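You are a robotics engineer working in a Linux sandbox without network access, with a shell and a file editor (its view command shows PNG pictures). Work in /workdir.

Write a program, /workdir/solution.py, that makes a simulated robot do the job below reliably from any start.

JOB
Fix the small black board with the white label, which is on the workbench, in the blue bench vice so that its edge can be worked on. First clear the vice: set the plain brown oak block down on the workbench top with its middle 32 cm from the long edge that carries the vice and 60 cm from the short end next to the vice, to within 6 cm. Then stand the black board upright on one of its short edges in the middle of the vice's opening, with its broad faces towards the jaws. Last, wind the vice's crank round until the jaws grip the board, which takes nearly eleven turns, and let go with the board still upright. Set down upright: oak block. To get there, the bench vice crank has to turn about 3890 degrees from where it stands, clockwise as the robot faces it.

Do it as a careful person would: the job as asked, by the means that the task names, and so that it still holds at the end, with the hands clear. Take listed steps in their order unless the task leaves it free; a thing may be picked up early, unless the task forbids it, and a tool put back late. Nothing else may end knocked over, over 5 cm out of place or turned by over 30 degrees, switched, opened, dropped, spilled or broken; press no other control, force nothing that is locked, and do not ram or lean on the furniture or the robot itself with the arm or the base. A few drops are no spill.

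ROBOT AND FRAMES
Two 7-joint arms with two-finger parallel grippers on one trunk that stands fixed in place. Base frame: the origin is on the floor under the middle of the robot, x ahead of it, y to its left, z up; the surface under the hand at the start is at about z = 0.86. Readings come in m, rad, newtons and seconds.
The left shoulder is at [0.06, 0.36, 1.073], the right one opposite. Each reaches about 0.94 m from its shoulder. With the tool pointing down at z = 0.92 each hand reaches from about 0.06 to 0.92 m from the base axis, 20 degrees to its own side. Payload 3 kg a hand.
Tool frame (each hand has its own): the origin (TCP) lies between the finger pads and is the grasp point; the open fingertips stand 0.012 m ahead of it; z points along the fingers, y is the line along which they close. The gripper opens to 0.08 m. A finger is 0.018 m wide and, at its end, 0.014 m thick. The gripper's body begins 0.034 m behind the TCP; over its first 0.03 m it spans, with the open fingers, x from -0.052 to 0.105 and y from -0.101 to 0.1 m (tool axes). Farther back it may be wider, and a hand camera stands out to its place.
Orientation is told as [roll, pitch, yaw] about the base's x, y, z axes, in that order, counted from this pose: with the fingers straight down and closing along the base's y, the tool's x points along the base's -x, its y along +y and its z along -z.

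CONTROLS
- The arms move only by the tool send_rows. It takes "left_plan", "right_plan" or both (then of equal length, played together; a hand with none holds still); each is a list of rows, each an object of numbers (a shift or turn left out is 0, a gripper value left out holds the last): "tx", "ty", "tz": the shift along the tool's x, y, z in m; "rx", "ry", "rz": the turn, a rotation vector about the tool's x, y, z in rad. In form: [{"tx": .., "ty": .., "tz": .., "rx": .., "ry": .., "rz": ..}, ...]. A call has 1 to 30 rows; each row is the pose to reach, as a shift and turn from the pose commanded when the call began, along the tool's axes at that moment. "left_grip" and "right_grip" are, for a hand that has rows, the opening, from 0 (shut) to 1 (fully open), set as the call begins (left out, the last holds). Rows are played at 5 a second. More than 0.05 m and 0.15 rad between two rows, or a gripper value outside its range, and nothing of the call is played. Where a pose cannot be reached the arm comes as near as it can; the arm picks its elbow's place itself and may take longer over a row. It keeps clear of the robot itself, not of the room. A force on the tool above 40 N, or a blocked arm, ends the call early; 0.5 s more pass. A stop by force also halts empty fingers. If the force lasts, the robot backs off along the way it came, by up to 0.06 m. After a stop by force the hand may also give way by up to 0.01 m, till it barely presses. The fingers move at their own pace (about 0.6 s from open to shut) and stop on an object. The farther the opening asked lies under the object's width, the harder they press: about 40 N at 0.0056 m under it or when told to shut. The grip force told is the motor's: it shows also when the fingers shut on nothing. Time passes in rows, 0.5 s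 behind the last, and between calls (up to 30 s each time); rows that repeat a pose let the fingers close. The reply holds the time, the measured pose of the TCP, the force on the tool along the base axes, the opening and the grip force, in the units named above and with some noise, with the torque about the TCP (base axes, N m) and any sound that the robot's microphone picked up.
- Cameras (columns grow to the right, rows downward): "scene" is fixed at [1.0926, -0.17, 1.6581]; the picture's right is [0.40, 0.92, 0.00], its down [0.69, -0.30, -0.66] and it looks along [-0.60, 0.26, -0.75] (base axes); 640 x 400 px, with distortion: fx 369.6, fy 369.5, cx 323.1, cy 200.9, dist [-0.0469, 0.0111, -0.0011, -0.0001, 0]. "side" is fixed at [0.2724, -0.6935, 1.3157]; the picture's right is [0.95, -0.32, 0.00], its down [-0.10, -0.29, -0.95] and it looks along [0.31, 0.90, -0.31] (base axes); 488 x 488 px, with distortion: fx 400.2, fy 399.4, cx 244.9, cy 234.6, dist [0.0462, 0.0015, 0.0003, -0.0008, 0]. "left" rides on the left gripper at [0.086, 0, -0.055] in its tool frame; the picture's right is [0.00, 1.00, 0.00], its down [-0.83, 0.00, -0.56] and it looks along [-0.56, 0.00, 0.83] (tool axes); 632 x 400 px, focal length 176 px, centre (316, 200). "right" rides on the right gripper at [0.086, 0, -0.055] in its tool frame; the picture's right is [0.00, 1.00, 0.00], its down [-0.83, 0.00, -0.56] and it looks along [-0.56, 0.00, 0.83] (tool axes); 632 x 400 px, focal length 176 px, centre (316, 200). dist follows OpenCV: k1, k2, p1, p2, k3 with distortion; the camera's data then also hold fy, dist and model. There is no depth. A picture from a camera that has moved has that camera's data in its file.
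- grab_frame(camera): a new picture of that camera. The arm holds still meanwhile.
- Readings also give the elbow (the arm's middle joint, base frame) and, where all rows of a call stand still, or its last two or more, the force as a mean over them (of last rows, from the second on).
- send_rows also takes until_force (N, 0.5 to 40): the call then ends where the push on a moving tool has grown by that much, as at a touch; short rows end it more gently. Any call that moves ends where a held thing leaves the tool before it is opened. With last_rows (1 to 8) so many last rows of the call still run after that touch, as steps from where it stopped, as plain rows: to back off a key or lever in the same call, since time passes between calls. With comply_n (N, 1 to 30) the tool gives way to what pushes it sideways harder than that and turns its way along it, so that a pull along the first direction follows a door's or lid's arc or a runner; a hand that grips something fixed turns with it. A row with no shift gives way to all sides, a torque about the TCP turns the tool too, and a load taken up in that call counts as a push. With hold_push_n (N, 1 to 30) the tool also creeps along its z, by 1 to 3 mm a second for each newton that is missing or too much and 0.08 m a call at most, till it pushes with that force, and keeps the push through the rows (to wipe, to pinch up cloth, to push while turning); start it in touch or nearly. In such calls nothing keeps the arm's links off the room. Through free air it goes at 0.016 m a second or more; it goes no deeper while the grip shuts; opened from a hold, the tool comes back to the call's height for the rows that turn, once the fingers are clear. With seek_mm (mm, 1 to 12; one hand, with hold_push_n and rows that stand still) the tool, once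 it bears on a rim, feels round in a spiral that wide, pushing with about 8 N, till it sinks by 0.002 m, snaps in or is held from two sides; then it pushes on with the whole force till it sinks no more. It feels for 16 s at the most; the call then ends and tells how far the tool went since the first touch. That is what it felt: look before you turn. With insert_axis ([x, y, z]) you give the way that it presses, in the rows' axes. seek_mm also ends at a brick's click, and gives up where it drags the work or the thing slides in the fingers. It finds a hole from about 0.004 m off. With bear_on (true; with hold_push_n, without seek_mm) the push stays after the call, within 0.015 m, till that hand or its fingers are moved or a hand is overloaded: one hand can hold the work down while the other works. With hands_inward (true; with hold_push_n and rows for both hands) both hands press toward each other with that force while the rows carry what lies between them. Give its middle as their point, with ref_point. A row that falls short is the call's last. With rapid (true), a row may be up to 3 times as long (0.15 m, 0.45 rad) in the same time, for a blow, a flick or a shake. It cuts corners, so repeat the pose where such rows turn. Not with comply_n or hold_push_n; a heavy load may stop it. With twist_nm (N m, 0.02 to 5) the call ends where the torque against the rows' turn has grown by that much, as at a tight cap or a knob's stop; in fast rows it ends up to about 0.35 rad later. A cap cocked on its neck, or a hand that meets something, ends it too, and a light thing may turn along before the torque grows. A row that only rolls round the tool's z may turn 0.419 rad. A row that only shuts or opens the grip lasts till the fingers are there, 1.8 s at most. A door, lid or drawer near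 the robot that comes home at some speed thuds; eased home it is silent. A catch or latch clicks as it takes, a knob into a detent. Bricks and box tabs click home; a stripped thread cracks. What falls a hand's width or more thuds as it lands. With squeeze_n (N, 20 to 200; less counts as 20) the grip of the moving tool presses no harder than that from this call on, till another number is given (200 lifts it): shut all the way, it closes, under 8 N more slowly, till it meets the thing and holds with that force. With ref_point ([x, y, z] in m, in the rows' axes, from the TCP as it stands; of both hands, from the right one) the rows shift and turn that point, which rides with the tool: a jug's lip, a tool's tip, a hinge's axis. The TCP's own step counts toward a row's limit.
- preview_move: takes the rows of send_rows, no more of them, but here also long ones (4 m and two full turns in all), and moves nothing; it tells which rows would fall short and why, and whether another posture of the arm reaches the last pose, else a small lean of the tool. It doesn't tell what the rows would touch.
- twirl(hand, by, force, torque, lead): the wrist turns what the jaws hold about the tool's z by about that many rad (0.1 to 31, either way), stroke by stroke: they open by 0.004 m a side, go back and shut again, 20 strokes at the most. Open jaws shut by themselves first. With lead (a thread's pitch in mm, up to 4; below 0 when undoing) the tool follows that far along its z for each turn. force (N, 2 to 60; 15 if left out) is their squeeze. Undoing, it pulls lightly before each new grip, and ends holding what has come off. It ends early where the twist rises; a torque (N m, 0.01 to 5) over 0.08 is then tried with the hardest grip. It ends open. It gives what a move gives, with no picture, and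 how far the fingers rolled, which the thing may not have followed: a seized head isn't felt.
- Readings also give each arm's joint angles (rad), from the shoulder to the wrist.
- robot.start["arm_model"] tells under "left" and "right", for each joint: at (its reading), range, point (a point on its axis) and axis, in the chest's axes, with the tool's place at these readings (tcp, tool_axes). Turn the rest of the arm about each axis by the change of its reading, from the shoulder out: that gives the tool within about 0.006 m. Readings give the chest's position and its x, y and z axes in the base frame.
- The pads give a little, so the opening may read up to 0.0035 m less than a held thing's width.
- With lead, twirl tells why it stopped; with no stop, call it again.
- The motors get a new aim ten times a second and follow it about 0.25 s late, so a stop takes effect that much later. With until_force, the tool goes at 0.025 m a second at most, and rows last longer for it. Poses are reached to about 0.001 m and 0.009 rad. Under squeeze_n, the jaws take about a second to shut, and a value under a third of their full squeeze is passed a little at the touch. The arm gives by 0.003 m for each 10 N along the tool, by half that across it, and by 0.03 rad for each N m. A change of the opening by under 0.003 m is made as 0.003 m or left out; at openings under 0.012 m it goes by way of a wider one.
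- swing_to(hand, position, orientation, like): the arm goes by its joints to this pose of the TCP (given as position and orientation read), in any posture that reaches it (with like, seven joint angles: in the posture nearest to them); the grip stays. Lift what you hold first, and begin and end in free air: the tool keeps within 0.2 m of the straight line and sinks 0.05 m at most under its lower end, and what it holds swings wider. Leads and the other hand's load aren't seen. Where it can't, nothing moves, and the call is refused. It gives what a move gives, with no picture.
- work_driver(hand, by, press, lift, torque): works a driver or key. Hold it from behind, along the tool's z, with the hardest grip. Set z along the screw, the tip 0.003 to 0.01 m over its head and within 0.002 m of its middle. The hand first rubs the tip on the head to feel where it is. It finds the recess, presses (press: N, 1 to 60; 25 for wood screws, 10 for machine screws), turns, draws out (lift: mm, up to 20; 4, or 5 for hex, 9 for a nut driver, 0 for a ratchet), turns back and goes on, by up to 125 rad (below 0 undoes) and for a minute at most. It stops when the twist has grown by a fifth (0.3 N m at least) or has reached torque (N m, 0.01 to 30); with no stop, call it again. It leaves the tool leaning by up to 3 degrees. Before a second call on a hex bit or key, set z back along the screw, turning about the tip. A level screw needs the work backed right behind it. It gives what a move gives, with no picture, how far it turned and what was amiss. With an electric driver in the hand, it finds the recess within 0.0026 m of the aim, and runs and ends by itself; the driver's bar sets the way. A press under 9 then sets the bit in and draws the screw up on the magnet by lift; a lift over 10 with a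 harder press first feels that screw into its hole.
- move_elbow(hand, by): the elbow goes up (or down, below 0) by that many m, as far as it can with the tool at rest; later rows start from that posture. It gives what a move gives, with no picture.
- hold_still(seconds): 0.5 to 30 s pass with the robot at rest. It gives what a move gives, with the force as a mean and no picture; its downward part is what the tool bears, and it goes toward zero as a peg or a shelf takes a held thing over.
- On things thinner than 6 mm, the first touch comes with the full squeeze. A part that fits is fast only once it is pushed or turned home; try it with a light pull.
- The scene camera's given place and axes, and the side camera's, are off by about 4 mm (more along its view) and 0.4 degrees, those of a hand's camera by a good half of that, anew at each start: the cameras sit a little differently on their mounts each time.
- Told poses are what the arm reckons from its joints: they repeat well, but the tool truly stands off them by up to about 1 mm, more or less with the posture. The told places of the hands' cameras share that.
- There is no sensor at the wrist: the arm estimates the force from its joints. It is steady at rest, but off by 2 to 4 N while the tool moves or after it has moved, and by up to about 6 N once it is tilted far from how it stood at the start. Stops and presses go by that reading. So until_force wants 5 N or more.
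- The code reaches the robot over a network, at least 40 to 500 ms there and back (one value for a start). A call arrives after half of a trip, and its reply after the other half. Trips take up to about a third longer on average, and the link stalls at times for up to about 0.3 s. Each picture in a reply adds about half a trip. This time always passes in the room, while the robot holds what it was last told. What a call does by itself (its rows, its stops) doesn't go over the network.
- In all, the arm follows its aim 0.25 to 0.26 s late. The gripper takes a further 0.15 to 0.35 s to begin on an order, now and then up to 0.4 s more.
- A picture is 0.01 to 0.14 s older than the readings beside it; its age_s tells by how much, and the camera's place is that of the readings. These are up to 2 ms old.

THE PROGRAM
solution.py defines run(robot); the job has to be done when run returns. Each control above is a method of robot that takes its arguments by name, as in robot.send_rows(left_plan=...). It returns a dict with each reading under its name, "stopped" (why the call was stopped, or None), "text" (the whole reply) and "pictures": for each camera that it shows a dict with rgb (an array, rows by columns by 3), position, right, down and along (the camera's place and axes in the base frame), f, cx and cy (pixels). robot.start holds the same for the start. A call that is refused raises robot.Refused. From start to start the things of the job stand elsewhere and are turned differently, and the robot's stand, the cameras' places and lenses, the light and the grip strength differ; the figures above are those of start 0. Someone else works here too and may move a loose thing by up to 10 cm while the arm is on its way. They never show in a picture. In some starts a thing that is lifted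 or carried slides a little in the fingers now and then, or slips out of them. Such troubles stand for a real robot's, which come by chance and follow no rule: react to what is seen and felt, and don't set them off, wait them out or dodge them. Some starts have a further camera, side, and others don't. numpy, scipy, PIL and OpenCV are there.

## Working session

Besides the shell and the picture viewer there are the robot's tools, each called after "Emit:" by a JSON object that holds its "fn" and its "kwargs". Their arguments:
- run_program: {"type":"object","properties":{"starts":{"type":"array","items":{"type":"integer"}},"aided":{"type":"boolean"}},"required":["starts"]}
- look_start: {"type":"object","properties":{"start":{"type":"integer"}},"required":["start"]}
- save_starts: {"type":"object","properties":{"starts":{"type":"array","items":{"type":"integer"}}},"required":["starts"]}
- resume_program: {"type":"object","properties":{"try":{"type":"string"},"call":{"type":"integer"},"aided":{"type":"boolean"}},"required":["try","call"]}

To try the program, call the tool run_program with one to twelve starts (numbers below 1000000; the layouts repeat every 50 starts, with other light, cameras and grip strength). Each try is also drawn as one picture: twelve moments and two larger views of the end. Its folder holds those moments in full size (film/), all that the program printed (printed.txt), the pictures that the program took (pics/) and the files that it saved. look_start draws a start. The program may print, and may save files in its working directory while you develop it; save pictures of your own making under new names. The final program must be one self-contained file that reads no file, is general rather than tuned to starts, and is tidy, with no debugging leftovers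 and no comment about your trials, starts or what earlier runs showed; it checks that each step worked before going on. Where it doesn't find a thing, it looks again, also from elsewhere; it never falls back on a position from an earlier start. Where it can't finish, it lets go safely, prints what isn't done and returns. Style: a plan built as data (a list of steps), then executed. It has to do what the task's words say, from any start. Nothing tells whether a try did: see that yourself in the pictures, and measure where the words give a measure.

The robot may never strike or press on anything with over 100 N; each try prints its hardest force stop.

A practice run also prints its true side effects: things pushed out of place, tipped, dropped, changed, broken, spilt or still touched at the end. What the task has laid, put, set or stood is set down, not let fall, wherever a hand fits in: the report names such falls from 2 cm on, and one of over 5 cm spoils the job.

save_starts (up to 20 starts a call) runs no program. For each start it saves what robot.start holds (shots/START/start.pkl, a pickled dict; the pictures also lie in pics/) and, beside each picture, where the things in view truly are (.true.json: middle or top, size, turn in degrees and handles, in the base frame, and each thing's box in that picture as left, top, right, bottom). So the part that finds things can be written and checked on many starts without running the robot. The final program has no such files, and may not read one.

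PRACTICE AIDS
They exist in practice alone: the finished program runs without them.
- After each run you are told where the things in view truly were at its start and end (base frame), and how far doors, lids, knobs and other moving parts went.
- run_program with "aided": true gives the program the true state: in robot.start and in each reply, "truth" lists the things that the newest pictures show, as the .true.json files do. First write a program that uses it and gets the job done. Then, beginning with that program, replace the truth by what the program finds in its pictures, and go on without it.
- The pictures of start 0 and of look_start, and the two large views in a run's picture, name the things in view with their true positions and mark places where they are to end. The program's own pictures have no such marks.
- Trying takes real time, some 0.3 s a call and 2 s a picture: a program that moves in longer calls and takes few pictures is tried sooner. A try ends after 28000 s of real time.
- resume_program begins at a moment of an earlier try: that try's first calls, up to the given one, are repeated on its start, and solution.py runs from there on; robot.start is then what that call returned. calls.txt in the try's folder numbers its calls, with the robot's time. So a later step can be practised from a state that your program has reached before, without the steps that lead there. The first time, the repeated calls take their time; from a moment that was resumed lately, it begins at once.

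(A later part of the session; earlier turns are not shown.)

```bash
cd /workdir && ls && wc -l dev/parts/*.py && cat build.sh && cat dev/parts/10_head.py dev/parts/20_model.py
```

```text
build.sh
common.py
dev
lg.sh
pics
runs
shots
solution.py
start0
v
  135 dev/parts/10_head.py
   77 dev/parts/20_model.py
   68 dev/parts/30_kin.py
   82 dev/parts/40_robot.py
  161 dev/parts/50_plan.py
  147 dev/parts/55_routes.py
  181 dev/parts/60_view.py
  202 dev/parts/65_sight.py
  496 dev/parts/70_job.py
 1549 total
#!/bin/bash
# build.sh final | dev | nocrank | drops N_OAK N_BOARD SEED
cd /workdir
cat dev/parts/*.py > solution.py
[ "$1" = dev ] && { echo "SKIP_CRANK = False"; cat dev/hooks.py; } >> solution.py
[ "$1" = nocrank ] && { echo "SKIP_CRANK = True"; cat dev/hooks.py; } >> solution.py
[ "$1" = drops ] && { echo "SKIP_CRANK = True; N_OAK, N_BOARD, SEED = $2, $3, $4"; cat dev/hooks.py dev/drops.py; } >> solution.py
python -c "import ast;ast.parse(open('solution.py').read())" && wc -l solution.py
"""Clear a bench vice, stand the black board in it and wind it shut.

Poses are 4 x 4 matrices in the robot's base frame, lengths are metres and angles radians.
The vice's frame lies on the bench top under the middle of the open jaws: x runs along the
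screw away from the crank and z points up. The frame of a loose thing lies in its middle,
with x along its length.
"""
import heapq
from collections import defaultdict, namedtuple
from contextlib import suppress
from itertools import chain, count, product

import cv2
import numpy as np
from scipy import ndimage
from scipy.spatial.transform import Rotation

DEG = np.pi / 180
X, Y, Z = np.eye(3)
HANDS = ("left", "right")


class Trouble(Exception):
    """A step did not go as planned; the message says what was seen or felt."""


# ---------------------------------------------------------------- geometry

def shift(x=0.0, y=0.0, z=0.0):
    pose = np.eye(4)
    pose[:3, 3] = x, y, z
    return pose


def turn(axis, angle=1.0):
    pose = np.eye(4)
    pose[:3, :3] = Rotation.from_rotvec(np.multiply(axis, angle)).as_matrix()
    return pose


def lean(tilt):
    """The tool with its camera towards -x and its fingers down, leaning towards +x by tilt."""
    return turn(Y, np.pi - tilt)


def inverse(pose):
    return np.linalg.inv(pose)


def apply(pose, points):
    """Points (n, 3) carried by one pose, or by each of a stack of poses."""
    return np.asarray(points) @ np.swapaxes(pose[..., :3, :3], -1, -2) + pose[..., None, :3, 3]


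def place(pose):
    return pose[..., :3, 3]


def heading(direction):
    return np.arctan2(direction[1], direction[0])


def wrap(angle):
    return (angle + np.pi) % (2 * np.pi) - np.pi


def tool_angles(pose):
    """The tool's roll, pitch and yaw as the robot tells them."""
    return Rotation.from_matrix((pose @ lean(0))[:3, :3]).as_euler("xyz")


def tool_pose(position, angles):
    return shift(*position) @ turn(Rotation.from_euler("xyz", angles).as_rotvec()) @ lean(0)


def rotation_vector(pose):
    return Rotation.from_matrix(pose[..., :3, :3]).as_rotvec()


def apart(a, b):
    """Distance and angle between two poses, or between two stacks of poses."""
    return np.linalg.norm(place(a) - place(b), axis=-1), np.linalg.norm(rotation_vector(inverse(a) @ b), axis=-1)


def blend(a, b, number):
    """So many poses on the straight way from a (left out) to b."""
    twist = rotation_vector(inverse(a) @ b)
    poses = np.array([a] * number)
    for pose, part in zip(poses, np.arange(1, number + 1) / number):
        pose[..., :3, :3] = a[..., :3, :3] @ Rotation.from_rotvec(part * twist).as_matrix()
        pose[..., :3, 3] += part * (place(b) - place(a))
    return poses


def densify(keys, step, twist):
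    """The way through the key poses, without the first, in steps no longer than given."""
    legs = []
    for a, b in zip(keys, keys[1:]):
        distance, angle = apart(a, b)
        legs.append(blend(a, b, int(max(1, np.ceil(distance / step), np.ceil(angle / twist)))))
    return np.concatenate(legs)


def grid(*axes):
    return np.array(list(product(*axes)), float)


def ball_gaps(centres, radii, other_centres, other_radii):
    """The least gap between two sets of balls, for each of a stack of such sets."""
    distances = np.linalg.norm(centres[:, :, None] - other_centres[:, None], axis=-1)
    return (distances - radii[:, None] - other_radii).min((1, 2))


class Box(namedtuple("Box", "pose half")):
    """A box given by the pose of its middle and its half sizes."""

    @classmethod
    def spanning(cls, x, y, z):
        low, high = np.transpose([x, y, z])
        return cls(shift(*(low + high) / 2), (high - low) / 2)

    def at(self, pose):
        return self._replace(pose=pose @ self.pose)

    def grown(self, margin):
        return self._replace(half=self.half + margin)

    def corners(self):
        return apply(self.pose, grid(*[(-1, 1)] * 3) * self.half)

    def distance(self, points):
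        beyond = np.abs((points - place(self.pose)) @ self.pose[:3, :3]) - self.half
        return np.linalg.norm(np.maximum(beyond, 0), axis=-1) + np.minimum(beyond.max(-1), 0)


# ---------------------------------------------------------------- the job's figures

OAK_FROM_EDGE, OAK_FROM_END, OAK_TOLERANCE = 0.32, 0.60, 0.045
WIND_ANGLE, STROKE, TIGHTENING_FORCE = 3890 * DEG, 60 * DEG, 23.0
MOST_ATTEMPTS = 12

# ---------------------------------------------------------------- the things

BENCH_HEIGHT, BENCH_DEPTH, CLUTTER_HEIGHT = 0.86, 0.62, 0.06
BOARD = Box(np.eye(4), np.array([0.050, 0.035, 0.008]))
OAK = Box(np.eye(4), np.array([0.050, 0.0225, 0.030]))
THINGS = {"oak block": OAK, "black board": BOARD}
LOAD_RADIUS = 0.077

# The half turns that leave a box looking the same, and its ways to rest: on its base, its end and its side.
SYMMETRIES = [np.eye(4), turn(Z, np.pi), turn(X, np.pi), turn(Y, np.pi)]
LIES = [np.eye(4), turn(Y, -90 * DEG), turn(X, 90 * DEG)]

VICE = {
    "foot": Box.spanning((-0.040, 0.135), (-0.079, 0.079), (0.0, 0.012)),
    "body": Box.spanning((-0.021, 0.129), (-0.034, 0.034), (0.012, 0.064)),
    "fixed jaw": Box.spanning((0.046, 0.072), (-0.058, 0.058), (0.069, 0.120)),
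    "fixed liner": Box.spanning((0.0405, 0.046), (-0.058, 0.058), (0.080, 0.120)),
    "anvil": Box.spanning((0.074, 0.120), (-0.028, 0.028), (0.065, 0.105)),
    "moving jaw": Box.spanning((-0.073, -0.045), (-0.057, 0.057), (0.074, 0.120)),
    "moving liner": Box.spanning((-0.045, -0.0405), (-0.058, 0.058), (0.080, 0.120)),
    "nut": Box.spanning((-0.078, -0.045), (-0.031, 0.031), (0.020, 0.070)),
    "slide": Box.spanning((-0.112, 0.041), (-0.024, 0.024), (0.055, 0.070)),
    "end plate": Box.spanning((-0.128, -0.112), (-0.029, 0.029), (0.014, 0.072)),
}
BLUE_PARTS = ("foot", "fixed jaw", "anvil", "moving jaw", "end plate")
MOVING_PARTS = ("moving jaw", "moving liner", "nut")
SLIDE_TOP, JAW_TOP, HALF_OPENING, SCREW_LEAD = 0.070, 0.120, 0.0405, 0.006

# The crank's frame lies on the screw's axis, under the middle of the open jaws, and turns with it.
CRANK_HEIGHT, CRANK_RADIUS, CRANK_GRIP_X, HANDLE_WIDTH = 0.040, 0.070, -0.191, 0.020
CRANK = {
    "crank bar": Box.spanning((-0.148, -0.141), (-0.080, 0.009), (-0.006, 0.006)),
    "crank handle": Box.spanning((-0.214, -0.150), (-0.080, -0.060), (-0.010, 0.010)),
}
CRANK_SWEEP = Box.spanning((-0.156, -0.131), (-0.082, 0.082), (-0.042, 0.122))

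# Places on the bench, counted from its long edge and from its short end.
SEARCH_PLACES = [(0.29, 0.43), (0.32, 0.18), (0.29, 0.65), (0.10, 0.48), (0.07, 0.10)]
WORK_PLACES = grid(np.arange(0.11, 0.45, 0.045), np.arange(0.08, 0.64, 0.05))

# ---------------------------------------------------------------- the robot

FULL_OPENING, SLIDE_OPENING, CRANK_OPENING = 0.08, 0.032, 0.036
ROWS_PER_CALL, ROW_TURN, TOUCH_FORCE = 24, 0.13, 6.0
AMPLE_GAP, LEAST_GAP, STEEPEST_SLANT = 0.03, 0.006, 62 * DEG
HOME = np.array([0.0, -0.3, 0.0, 2.1, 0.0, 1.3, 0.0])
PARKED = np.array([-1.1, -0.3, 0.0, 2.1, 0.0, 1.3, -0.8])
PEDESTAL = Box.spanning((-0.20, 0.17), (-0.50, 0.50), (0.0, 0.745))
BASE_BALLS, INNER_BALLS = 5, 10

# In the tool's frame: the camera and a line of sight clear of the fingers, the hand's body, the
# open pads, and balls (x, y, z, radius) that cover the hand, its camera and the last link.
HAND_CAMERA, CLEAR_SIGHT = np.array([0.086, 0, -0.055]), np.array([-0.407, 0, 0.914])
PALM = Box.spanning((-0.05, 0.03), (-0.11, 0.11), (-0.10, -0.034))
PADS = [Box.spanning(x, sorted(np.multiply(side, y)), z) for side in (-1, 1)
        for x, y, z in (((-0.009, 0.0075), (0.040, 0.0497), (-0.0046, 0.0109)),
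                        ((-0.0025, 0.0035), (0.0377, 0.040), (0.001, 0.008)))]
HAND_BALLS = np.array(
    [(0, y, z, r) for y in (-0.08, -0.04, 0, 0.04, 0.08) for z, r in ((-0.056, 0.026), (-0.098, 0.032))]
    + [(-0.036, y, -0.064, 0.023) for y in (-0.012, 0.012)]
    + [(0.094, y, -0.068, 0.021) for y in (-0.010, 0.010)]
    + [(0.055, 0, -0.086, 0.014), (0, 0, -0.145, 0.05), (0, 0, -0.2, 0.052), (0, 0, -0.245, 0.05)]
    + [(0, y, -0.128, 0.034) for y in (-0.065, 0.065)])

# From where a hand's camera looks at a point: distance, side (against the vice's x) and the tool's slant.
VIEWPOINTS = [(0.34, 0.0, -15 * DEG), (0.27, 60 * DEG, 5 * DEG), (0.27, -60 * DEG, 5 * DEG)]

# How well an outline has to fit a picture, and what its hidden part counts for.
SURE_FIT, FAIR_FIT, LEAST_FIT, HIDDEN_FIT = 0.62, 0.48, 0.4, 0.3
```

```bash
cd /workdir && cat dev/parts/60_view.py
```

```text
# ---------------------------------------------------------------- matching outlines to pictures

def ramp(values, zero, one):
    return np.clip((values - zero) / (one - zero), 0, 1)


def sample(image, pixels):
    """An image's values at pixel places (..., 2)."""
    flat = np.pad(pixels.reshape(-1, 2) - 0.5, ((0, -(pixels.size // 2) % 1024 + 1024), (0, 0)))
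    values = cv2.remap(image, flat.astype(np.float32).reshape(-1, 1024, 2), None, cv2.INTER_LINEAR,
                       borderMode=cv2.BORDER_REPLICATE)
    return values.reshape(len(flat), -1)[:pixels.size // 2].reshape(pixels.shape[:-1] + image.shape[2:])


class Outline:
    """Points along the edges of some boxes, each with the normals of the two faces that meet there."""

    def __init__(self, boxes, spacing):
        marks = []
        for box, axis in product(boxes, range(3)):
            along, first, second = np.roll(np.eye(3), -axis, 0)
            number = max(1, round(2 * box.half[axis] / spacing))
            for a, b, part in product((-1, 1), (-1, 1), (2 * np.arange(number) + 1) / number - 1):
                point = apply(box.pose, [box.half * (a * first + b * second + part * along)])[0]
                if all(other.distance(point) > 0.001 for other in boxes if other is not box):
                    marks.append([point, box.pose[:3, :3] @ (a * first), box.pose[:3, :3] @ (b * second)])
        self.points, self.first, self.second = np.swapaxes(marks, 0, 1)


class View:
    """One picture, with its camera and with maps of what each pixel may show."""

    def __init__(self, picture, hand):
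        self.camera = shift(*picture["position"])
        self.camera[:3, :3] = np.transpose([picture["right"], picture["down"], picture["along"]])
        self.focal = np.array([picture["f"], picture.get("fy", picture["f"])])
        self.centre = np.array([picture["cx"], picture["cy"]])
        self.distortion = picture.get("dist")
        self.rgb = cv2.GaussianBlur(picture["rgb"].astype(np.float32), (0, 0), 0.7)
        red, green, blue = np.moveaxis(np.log(cv2.GaussianBlur(self.rgb, (0, 0), 0.8) + 6), 2, 0)
        self.tints = np.dstack([(red + green) / 2 - blue, red - green, green])
        self.depth = np.full(red.shape, np.inf, np.float32)
        self.hand, self.bench, self.likeness = hand, None, {}

    def pixels(self, points):
        """Where points given in the camera's frame show."""
        rays = points[..., :2] / np.maximum(points[..., 2:], 1e-3)
        if self.distortion is not None:
            square = np.minimum((rays ** 2).sum(-1, keepdims=True), 2.0)
            rays = rays * (1 + self.distortion[0] * square + self.distortion[1] * square ** 2)
        return rays * self.focal + self.centre

    def in_sight(self, points, pixels):
        """Which of these points in the camera's frame lie in the picture, with nothing known before them."""
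        column, row = np.moveaxis(np.clip(pixels, 0, np.array(self.depth.shape[::-1]) - 1).astype(int), -1, 0)
        framed = ((pixels > 3) & (pixels < np.array(self.depth.shape[::-1]) - 3)).all(-1)
        return framed & (points[..., 2] > 0.02) & (points[..., 2] < self.depth[row, column] + 0.008)

    def read(self, image, points):
        """An image's values at points in the base frame, and which of the points are in sight."""
        points = (points - place(self.camera)) @ self.camera[:3, :3]
        pixels = self.pixels(points)
        return sample(image, pixels), self.in_sight(points, pixels)

    def is_near(self, points, most):
        """Which points are within a distance and are looked down on, not grazed."""
        distances = np.linalg.norm(points - place(self.camera), axis=-1)
        return (distances < most) & (self.camera[2, 3] - points[..., 2] > 0.5 * distances)

    def bench_reach(self, frame, first, strip):
        """How far the bench top's colour goes on along a frame's x, judged over a strip of its y."""
        distances = np.arange(first, 0.5, 0.002)
        tints, seen = self.read(self.tints, apply(frame, grid(distances, strip, [0])).reshape(len(distances), -1, 3))
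        shown = seen.sum(1) >= 3
        if not shown.any():
            return np.inf
        yellow, red, light = np.transpose([np.median(row[mask], 0) - self.bench for row, mask in zip(tints[shown], seen[shown])])
        beyond = ndimage.median_filter((np.abs(red) > 0.045) | (yellow < -0.15) | (light < -1.0), 15, mode="nearest")
        return distances[shown][beyond.argmax()] if beyond.any() and not beyond[0] else np.inf

    def within(self, kind, box):
        """The likeness to a kind of each pixel at which a box should show."""
        corners = self.pixels(apply(inverse(self.camera), box.corners()))
        mask = cv2.fillConvexPoly(np.zeros(self.depth.shape, np.uint8), cv2.convexHull(corners.astype(np.int32)), 1)
        mask = (cv2.erode(mask, None) > 0) & (self.depth > (inverse(self.camera) @ box.pose)[2, 3])
        return self.likeness[kind][mask]

    def hide_behind(self, boxes):
        """Note how far each pixel's ray gets before it meets the hand or one of the boxes."""
        rows, columns = self.depth.shape
        pixels = np.stack(np.meshgrid(np.arange(1.01, columns, 2), np.arange(1.01, rows, 2)), -1)
        rays = np.pad((pixels - self.centre) / self.focal, ((0, 0), (0, 0), (0, 1)), constant_values=1)
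        depth = np.full(rays.shape[:2], np.inf)
        for box in self.hand + boxes:
            camera = inverse(box.pose) @ self.camera
            slopes = np.tensordot(camera[:3, :3], rays, (1, 2)) + 1e-9
            walls = [(side * box.half - place(camera))[:, None, None] / slopes for side in (-1, 1)]
            near, far = np.minimum(*walls).max(0), np.maximum(*walls).min(0)
            depth = np.where((0 < near) & (near < far), np.minimum(depth, near), depth)
        self.depth = depth.repeat(2, 0).repeat(2, 1)

    def classify(self, bench):
        """Work out the maps of likeness from the pixels' tints against the bench top's."""
        self.bench = bench
        yellow, red, light = np.moveaxis(self.tints - np.float32(bench), 2, 0)
        blue = ramp(yellow + 2 * red, -0.5, -0.8)
        oak = ramp(red, 0.02, 0.07) * ramp(red + 0.09 * light, -0.03, 0.01) * ramp(yellow, -0.2, -0.08)
        stain = np.maximum(ramp(red - 0.4 * yellow, 0.035, 0.075) * ramp(light, -0.4, -0.7), ramp(light, -1.7, -2.1))
        sheen = ramp(yellow + 0.2 * np.minimum(light, 0), -0.09, -0.21) * (1 - blue) * ramp(red, 0.2, 0.13)
        steel = cv2.dilate(np.isfinite(self.depth).astype(np.uint8), None, iterations=3)
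        self.likeness = {
            "bench": (-0.12 < yellow) * (yellow < 0.3) * (np.abs(red) < 0.07) * ramp(light, -1.1, -0.8),
            "vice": blue,
            "black board": np.maximum(stain * (1 - oak), sheen * (1 - 0.7 * steel).astype(np.float32)),
            "oak block": oak,
            "label": ramp(yellow, -0.1, -0.2) * ramp(light, -0.5, -0.25),
            "pad": ramp(light, -0.2, -1.0),
            "crank bar": ramp(light, -2.0, 0.0),
            "crank handle": ramp(light, -0.7, -2.0),
        }

    def match(self, outline, poses, kind, reach):
        """For each pose: how well the outline sits on a border of that kind, and how much of it is in sight."""
        local = inverse(self.camera) @ poses
        eye = place(inverse(local))
        side = np.subtract(*[np.sign(eye @ normals.T - (outline.points * normals).sum(1))
                             for normals in (outline.first, outline.second)]) / 2
        points = apply(local, outline.points)
        pixels = self.pixels(points)
        along = self.pixels(apply(local, outline.points + 1e-4 * np.cross(outline.first, outline.second))) - pixels
        stride = np.maximum(reach * self.focal[0] / np.maximum(points[..., 2], 0.02), 1.0) * side
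        outward = along[..., ::-1] * (-1, 1) * (stride / (np.linalg.norm(along, axis=-1) + 1e-9))[..., None]
        inner, outer = sample(self.rgb, pixels - outward), sample(self.rgb, pixels + outward)
        contrast = np.abs(inner - outer).sum(-1) / (np.maximum(inner, outer).sum(-1) + 30)
        likeness = self.likeness[kind]
        outward *= 1 + 1 / np.maximum(np.abs(stride), 1)[..., None]
        border = sample(likeness, pixels - outward) - sample(likeness, pixels + outward)
        seen = (side != 0) & self.in_sight(points, pixels)
        fit = (0.6 * border + 0.4 * np.tanh(3 * contrast)) * seen
        return np.array([fit.sum(1), seen.sum(1)]) / np.maximum(np.abs(side).sum(1), 1)


def share(views, kind, box):
    """How much of what should show of a box has the likeness of a kind."""
    likeness = np.concatenate([view.within(kind, box) for view in views])
    return likeness.sum() / max(len(likeness), 1)


def agreement(views, kind, points):
    """The likeness of points to a kind, as a mean over the pictures that show them."""
    likeness, seen = np.swapaxes([view.read(view.likeness[kind], points) for view in views], 0, 1)
    return (likeness * seen).sum(0) / np.maximum(seen.sum(0), 1)


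def level_freedoms(pose, radius):
    """Sliding and turning on a level surface, in the axes of a pose."""
    x, y, z = pose[:3, :3]
    return np.array([[*x, 0, 0, 0], [*y, 0, 0, 0], [0, 0, 0, *z / radius]])


def nudges(freedoms, step):
    """Small motions: all mixes of steps either way in each freedom (a shift and a turn)."""
    twists = grid(*[(0, -1, 1, -2, 2) if len(freedoms) <= 3 else (0, -1, 1)] * len(freedoms)) @ freedoms * step
    motions = np.tile(np.eye(4), (len(twists), 1, 1))
    motions[:, :3, :3], motions[:, :3, 3] = Rotation.from_rotvec(twists[:, 3:]).as_matrix(), twists[:, :3]
    return motions


def refine(views, outline, kind, pose, freedoms, step, finest=0.0003):
    """Move the pose in ever smaller steps to where the outline fits best; gives it with its fit and share in sight."""
    while True:
        poses = pose @ nudges(freedoms, step)
        fit, seen = sum(view.match(outline, poses, kind, step) for view in views)
        best = np.argmax(fit - HIDDEN_FIT * seen)
        pose, step = poses[best], step * (0.7 if len(freedoms) <= 3 else 0.8)
        if step < finest:
            return pose, fit[best] / max(seen[best], 0.01), seen[best]
```

```bash
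cd /workdir && cat dev/parts/65_sight.py
```

```text
# ---------------------------------------------------------------- finding things

class Bench:
    """The bench top, and which square centimetres of it have something on them."""

    def __init__(self, vice, edge, end):
        self.corner, self.inward = vice @ shift(edge, end), -np.sign(end)
        self.box = Box.spanning((0, BENCH_DEPTH + 0.02), (-2.0, 2.0), (-BENCH_HEIGHT, 0)).at(self.corner)
        axes = np.arange(0.015, BENCH_DEPTH - 0.02, 0.01), np.arange(0.015, 1.0, 0.01)
        self.cells = self.points(grid(*axes)).reshape(len(axes[0]), -1, 3)
        self.suspect, self.taken = np.ones(self.cells.shape[:2], bool), np.zeros(self.cells.shape[:2], bool)
        self.room = np.ones(self.taken.shape)

    def points(self, places, height=0.0):
        """Points over places that are counted from the long edge and the short end."""
        return apply(self.corner, np.pad(np.multiply(places, (1, self.inward)), ((0, 0), (0, 1)), constant_values=height))

    def update(self, view, known):
        """A cell is taken if the last two pictures of it showed no bench; known boxes are left out."""
        likeness, seen = view.read(view.likeness["bench"], self.cells)
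        seen &= view.is_near(self.cells, 0.7)
        self.taken[seen] = (self.suspect & (likeness < 0.5))[seen]
        self.suspect[seen] = likeness[seen] < 0.5
        clutter = self.taken & (np.min([box.distance(self.cells) for box in known], 0) > 0.02)
        clutter = ndimage.binary_opening(clutter, np.ones((2, 2)))
        self.room = 0.01 * ndimage.distance_transform_edt(~clutter) - 0.005 if clutter.any() else np.ones(clutter.shape)

    def distance(self, points):
        """How far points are from the clutter."""
        local = (points - place(self.corner)) @ self.corner[:3, :3]
        index = (local[..., :2] * (1, self.inward) - 0.015) / 0.01
        inside = np.clip(index, 0, np.array(self.room.shape) - 1)
        across = ndimage.map_coordinates(self.room, np.moveaxis(inside, -1, 0), order=1)
        across = np.hypot(np.maximum(across, 0), 0.01 * np.linalg.norm(index - inside, axis=-1))
        return np.hypot(across, np.maximum(local[..., 2] - CLUTTER_HEIGHT, 0))


class Sight:
    """Takes pictures and finds the vice, the bench's edges and the loose things in them."""

    def __init__(self, arms, poses):
        self.arms, self.poses = {arm.name: arm for arm in arms}, poses
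        self.mounts, self.bench_tints = defaultdict(list), defaultdict(list)
        self.bench_points = grid(np.arange(0.3, 1.0, 0.02), np.arange(-0.7, 0.7, 0.02), [BENCH_HEIGHT])
        self.vice_boxes = []

    def thing_boxes(self, but=None):
        return [THINGS[thing].at(pose) for thing, pose in self.poses.items() if thing != but and pose is not None]

    def look(self, camera):
        """A new picture from one camera."""
        return self.admit(camera, self.arms["left"].call("grab_frame", camera=camera)["pictures"][camera])

    def admit(self, camera, picture):
        """Make a picture ready for use."""
        arm = self.arms.get(camera)
        view = View(picture, arm.boxes() if arm else [])
        view.hide_behind(self.vice_boxes + self.thing_boxes())
        tints, seen = view.read(view.tints, self.bench_points)
        if seen.sum() > 300 or not self.bench_tints[camera]:
            tints = tints[seen] if seen.sum() > 100 else view.tints[::4, ::4].reshape(-1, 3)
            warm = tints[tints[:, 0] > np.percentile(tints[:, 0], 80) - 0.15]
            self.bench_tints[camera].append(np.median(warm[warm[:, 1] <= np.percentile(warm[:, 1], 70)], 0))
        view.hide_behind(self.vice_boxes)
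        view.classify(np.median(self.bench_tints[camera], 0))
        if arm:
            self.calibrate(arm, view)
        return view

    def calibrate(self, arm, view):
        """Correct a hand camera's told place by where its pictures show the open finger pads."""
        mounts = self.mounts[arm.name]
        if arm.opening > FULL_OPENING - 0.0006:
            view.depth.fill(np.inf)
            pads, fit, _ = refine([view], Outline(PADS, 0.0015), "pad", arm.pose, np.eye(6)[:3], 0.002)
            if fit > FAIR_FIT:
                mounts.append(place(inverse(arm.pose) @ pads))
        if mounts:
            view.camera[:3, 3] -= arm.pose[:3, :3] @ np.median(mounts, 0)
        view.hide_behind(self.vice_boxes)

    def find_vice(self, views):
        """The vice's rough pose, from any pictures that show it, else None."""
        outline = Outline([VICE[name] for name in BLUE_PARTS], 0.025)
        readings = [view.read(view.likeness["vice"], self.bench_points + 0.04 * Z) for view in views]
        blue = sum((likeness - 0.5) * seen for likeness, seen in readings)
        poses = level_poses(self.bench_points[np.argsort(-blue)[:300]], np.radians(np.arange(-90, 91, 15)))
        fits = sum(view.match(outline, poses, "vice", 0.012)[0] for view in views)
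        found = [refine(views, outline, "vice", pose, level_freedoms(pose, 0.1), 0.008, 0.002)
                 for pose in poses[np.argsort(-fits)[:6]]]
        pose, fit, seen = max(found, key=lambda result: result[1] * result[2])
        return pose if fit > 0.22 and seen > 0.9 else None

    def measure_vice(self, view, vice):
        """The vice's exact pose, from a picture taken over it."""
        view.hide_behind(self.thing_boxes())
        outline = Outline([VICE[name] for name in BLUE_PARTS], 0.006)
        vice, fit, seen = refine([view], outline, "vice", vice, level_freedoms(vice, 0.1), 0.007)
        if fit < 0.2 or seen < 0.5:
            raise Trouble("the vice does not show clearly from close by")
        return vice

    def measure_bench(self, view, vice):
        """The bench, from where its colour ends before the vice and beside it."""
        view.hide_behind(self.vice_boxes)
        beside = np.arange(0.09, 0.17, 0.01)
        edge = view.bench_reach(vice @ turn(Z, np.pi), 0.02, [*beside, *-beside])
        end = min((side * view.bench_reach(vice @ turn(Z, side * 90 * DEG), 0.11, -side * np.arange(-0.06, 0.2, 0.01))
                   for side in (-1, 1)), key=abs)
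        if not np.isfinite([edge, end]).all():
            raise Trouble("the bench's edges do not show")
        bench = Bench(vice, -edge, end)
        self.bench_points = bench.cells.reshape(-1, 3)
        return bench

    @staticmethod
    def crank_phase(views, vice, phases):
        """The one of some phases at which the crank's dark handle and bright bar fit the pictures best."""
        poses = np.array([crank_pose(vice, phase) for phase in phases])
        fits = sum(view.match(Outline([CRANK[part]], 0.004), poses, part, reach)[0]
                   for view in views for part in CRANK for reach in (0.002, 0.004))
        return phases[ndimage.uniform_filter1d(fits, 3).argmax()]

    def resting_poses(self, thing, views, vice):
        """Ways for a thing to rest on the bench, on the jaws or between them that have its colour in their middle."""
        steps, poses = np.arange(-0.07, 0.075, 0.01), []
        surfaces = [self.bench_points, apply(vice, grid(steps, steps, [JAW_TOP])),
                    apply(vice, grid(steps[4:-4], steps[2:-2], [SLIDE_TOP]))]
        for surface, lie in product(surfaces, LIES):
            spots = surface + Z * (np.abs(lie[2, :3]) @ THINGS[thing].half)
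            likely = agreement(views, thing, spots[:, None] + grid(*[(-0.007, 0.007)] * 3)).mean(1) > 0.45
            poses.append(level_poses(spots[likely & views[-1].is_near(spots, 0.55)], np.radians(np.arange(0, 180, 12))) @ lie)
        return np.concatenate(poses)

    @staticmethod
    def tumbled_poses(thing, views, point):
        """Poses turned every way, at the places near a point where the pictures agree best on the thing's colour."""
        steps, heights = np.arange(-0.16, 0.165, 0.01), BENCH_HEIGHT + np.arange(0.005, 0.2, 0.01)
        cells = grid(point[0] + steps, point[1] + steps, heights).reshape(len(steps), len(steps), -1, 3)
        density = ndimage.gaussian_filter(ramp(agreement(views, thing, cells), 0.55, 0.85), 1.5, mode="constant")
        peaks = np.argsort(-(density * (density == ndimage.maximum_filter(density, 5))).ravel())[:3]
        spots = cells.reshape(-1, 3)[peaks, None] + grid(*[(-0.01, 0, 0.01)] * 3)
        return placed(spots.reshape(-1, 3), [turn(twist) for twist in Rotation.random(500, 0).as_rotvec()])

    def fit(self, thing, views, pose, tumbled=False):
        """A pose made exact, after a score of how sure it is."""
        box, outline = THINGS[thing], Outline([THINGS[thing]], 0.01 if tumbled else 0.005)
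        freedoms = np.diag([1, 1, 1, 25, 20, 20]) if tumbled else level_freedoms(pose, 0.05)
        pose, fit, seen = refine(views, outline, thing, pose, freedoms, 0.005, 0.0006 if tumbled else 0.0003)
        edges, others = apply(pose, outline.points), self.vice_boxes + self.thing_boxes(but=thing)
        gap = min(edges[:, 2].min() - BENCH_HEIGHT, *(other.distance(edges).min() for other in others))
        score = (fit * ramp(seen / (1 + tumbled), 0.3, 0.6) * ramp(share(views, thing, box.at(pose)), 0.5, 0.8)
                 * ramp(abs(gap), 0.012, 0.005))
        if thing == "black board" and pose[2, 3] < BENCH_HEIGHT + 0.01:
            score *= 0.85 + 0.15 * ramp(share(views, "label", box.at(pose)), 0.02, 0.07)
        return score, pose

    def best_fit(self, thing, views, poses, tumbled=False):
        """The best that can be made of some rough poses, after its score."""
        found, outline = [(0.0, None)], Outline([THINGS[thing]], 0.02)
        fit, seen = np.hstack([sum(view.match(outline, part, thing, 0.007) for view in views)
                               for part in np.array_split(poses, 1 + len(poses) // 5000)])
        rank = np.where(seen > 0.4, fit - HIDDEN_FIT * seen, -np.inf)
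        while len(found) <= 8 and np.isfinite(rank).any():
            best = poses[rank.argmax()]
            found.append(self.fit(thing, views, best, tumbled))
            alike = (np.abs((poses[:, :3, :3] * best[:3, :3]).sum(1)) > 0.87).all(1)
            rank[alike & (np.linalg.norm(place(poses) - place(best), axis=1) < 0.025)] = -np.inf
        return max(found, key=lambda result: result[0])

    def find(self, thing, views, vice, point):
        """Where pictures of the surroundings of a point show a loose thing best, after a score."""
        for view in views:
            view.hide_behind(self.vice_boxes + self.thing_boxes(but=thing))
        score, pose = self.best_fit(thing, views, self.resting_poses(thing, views, vice))
        if len(views) > 2 and score < SURE_FIT:
            tumbled = self.best_fit(thing, views, self.tumbled_poses(thing, views, point), True)
            if tumbled[0] > score + 0.06:
                return tumbled
        return score, pose

    def check(self, thing, view):
        """A loose thing's exact pose if a picture shows it about where it is known to be, else None."""
        view.hide_behind(self.vice_boxes + self.thing_boxes(but=thing))
        score, pose = self.fit(thing, [view], self.poses[thing])
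        distance, angle = apart(pose, self.poses[thing])
        return pose if score > LEAST_FIT and distance < 0.014 and angle < 12 * DEG else None

    def held(self, arm, hold):
        """The tool's pose in the held board's frame as the hand's camera shows it; as before if that is not clear."""
        view, pose = self.look(arm.name), arm.pose @ inverse(hold)
        face = apply(pose, grid(*np.linspace(-0.6, 0.6, 7) * BOARD.half[:2, None], [0]))
        unlike = np.abs(view.tints - np.median(view.read(view.tints, face)[0], 0))
        view.likeness["face"] = np.exp(-unlike @ np.float32([3, 6, 2]))
        x, y, z = hold[:3, :3].T
        freedoms = np.array([[*x, 0, 0, 0], [*z, 0, 0, 0], [0, 0, 0, *20 * y]])
        outline, guesses = Outline([BOARD.grown(-0.0007)], 0.003), pose @ nudges(freedoms, 0.012)
        fit, seen = view.match(outline, guesses, "face", 0.006)
        found = [refine([view], outline, "face", guess, freedoms, 0.005, 0.00012)
                 for guess in (pose, *guesses[np.argsort(HIDDEN_FIT * seen - fit)[:5]])]
        pose, fit, seen = max(found, key=lambda result: (result[1] - HIDDEN_FIT) * result[2])
        return inverse(pose) @ arm.pose if fit > LEAST_FIT and seen > 0.4 else hold
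```

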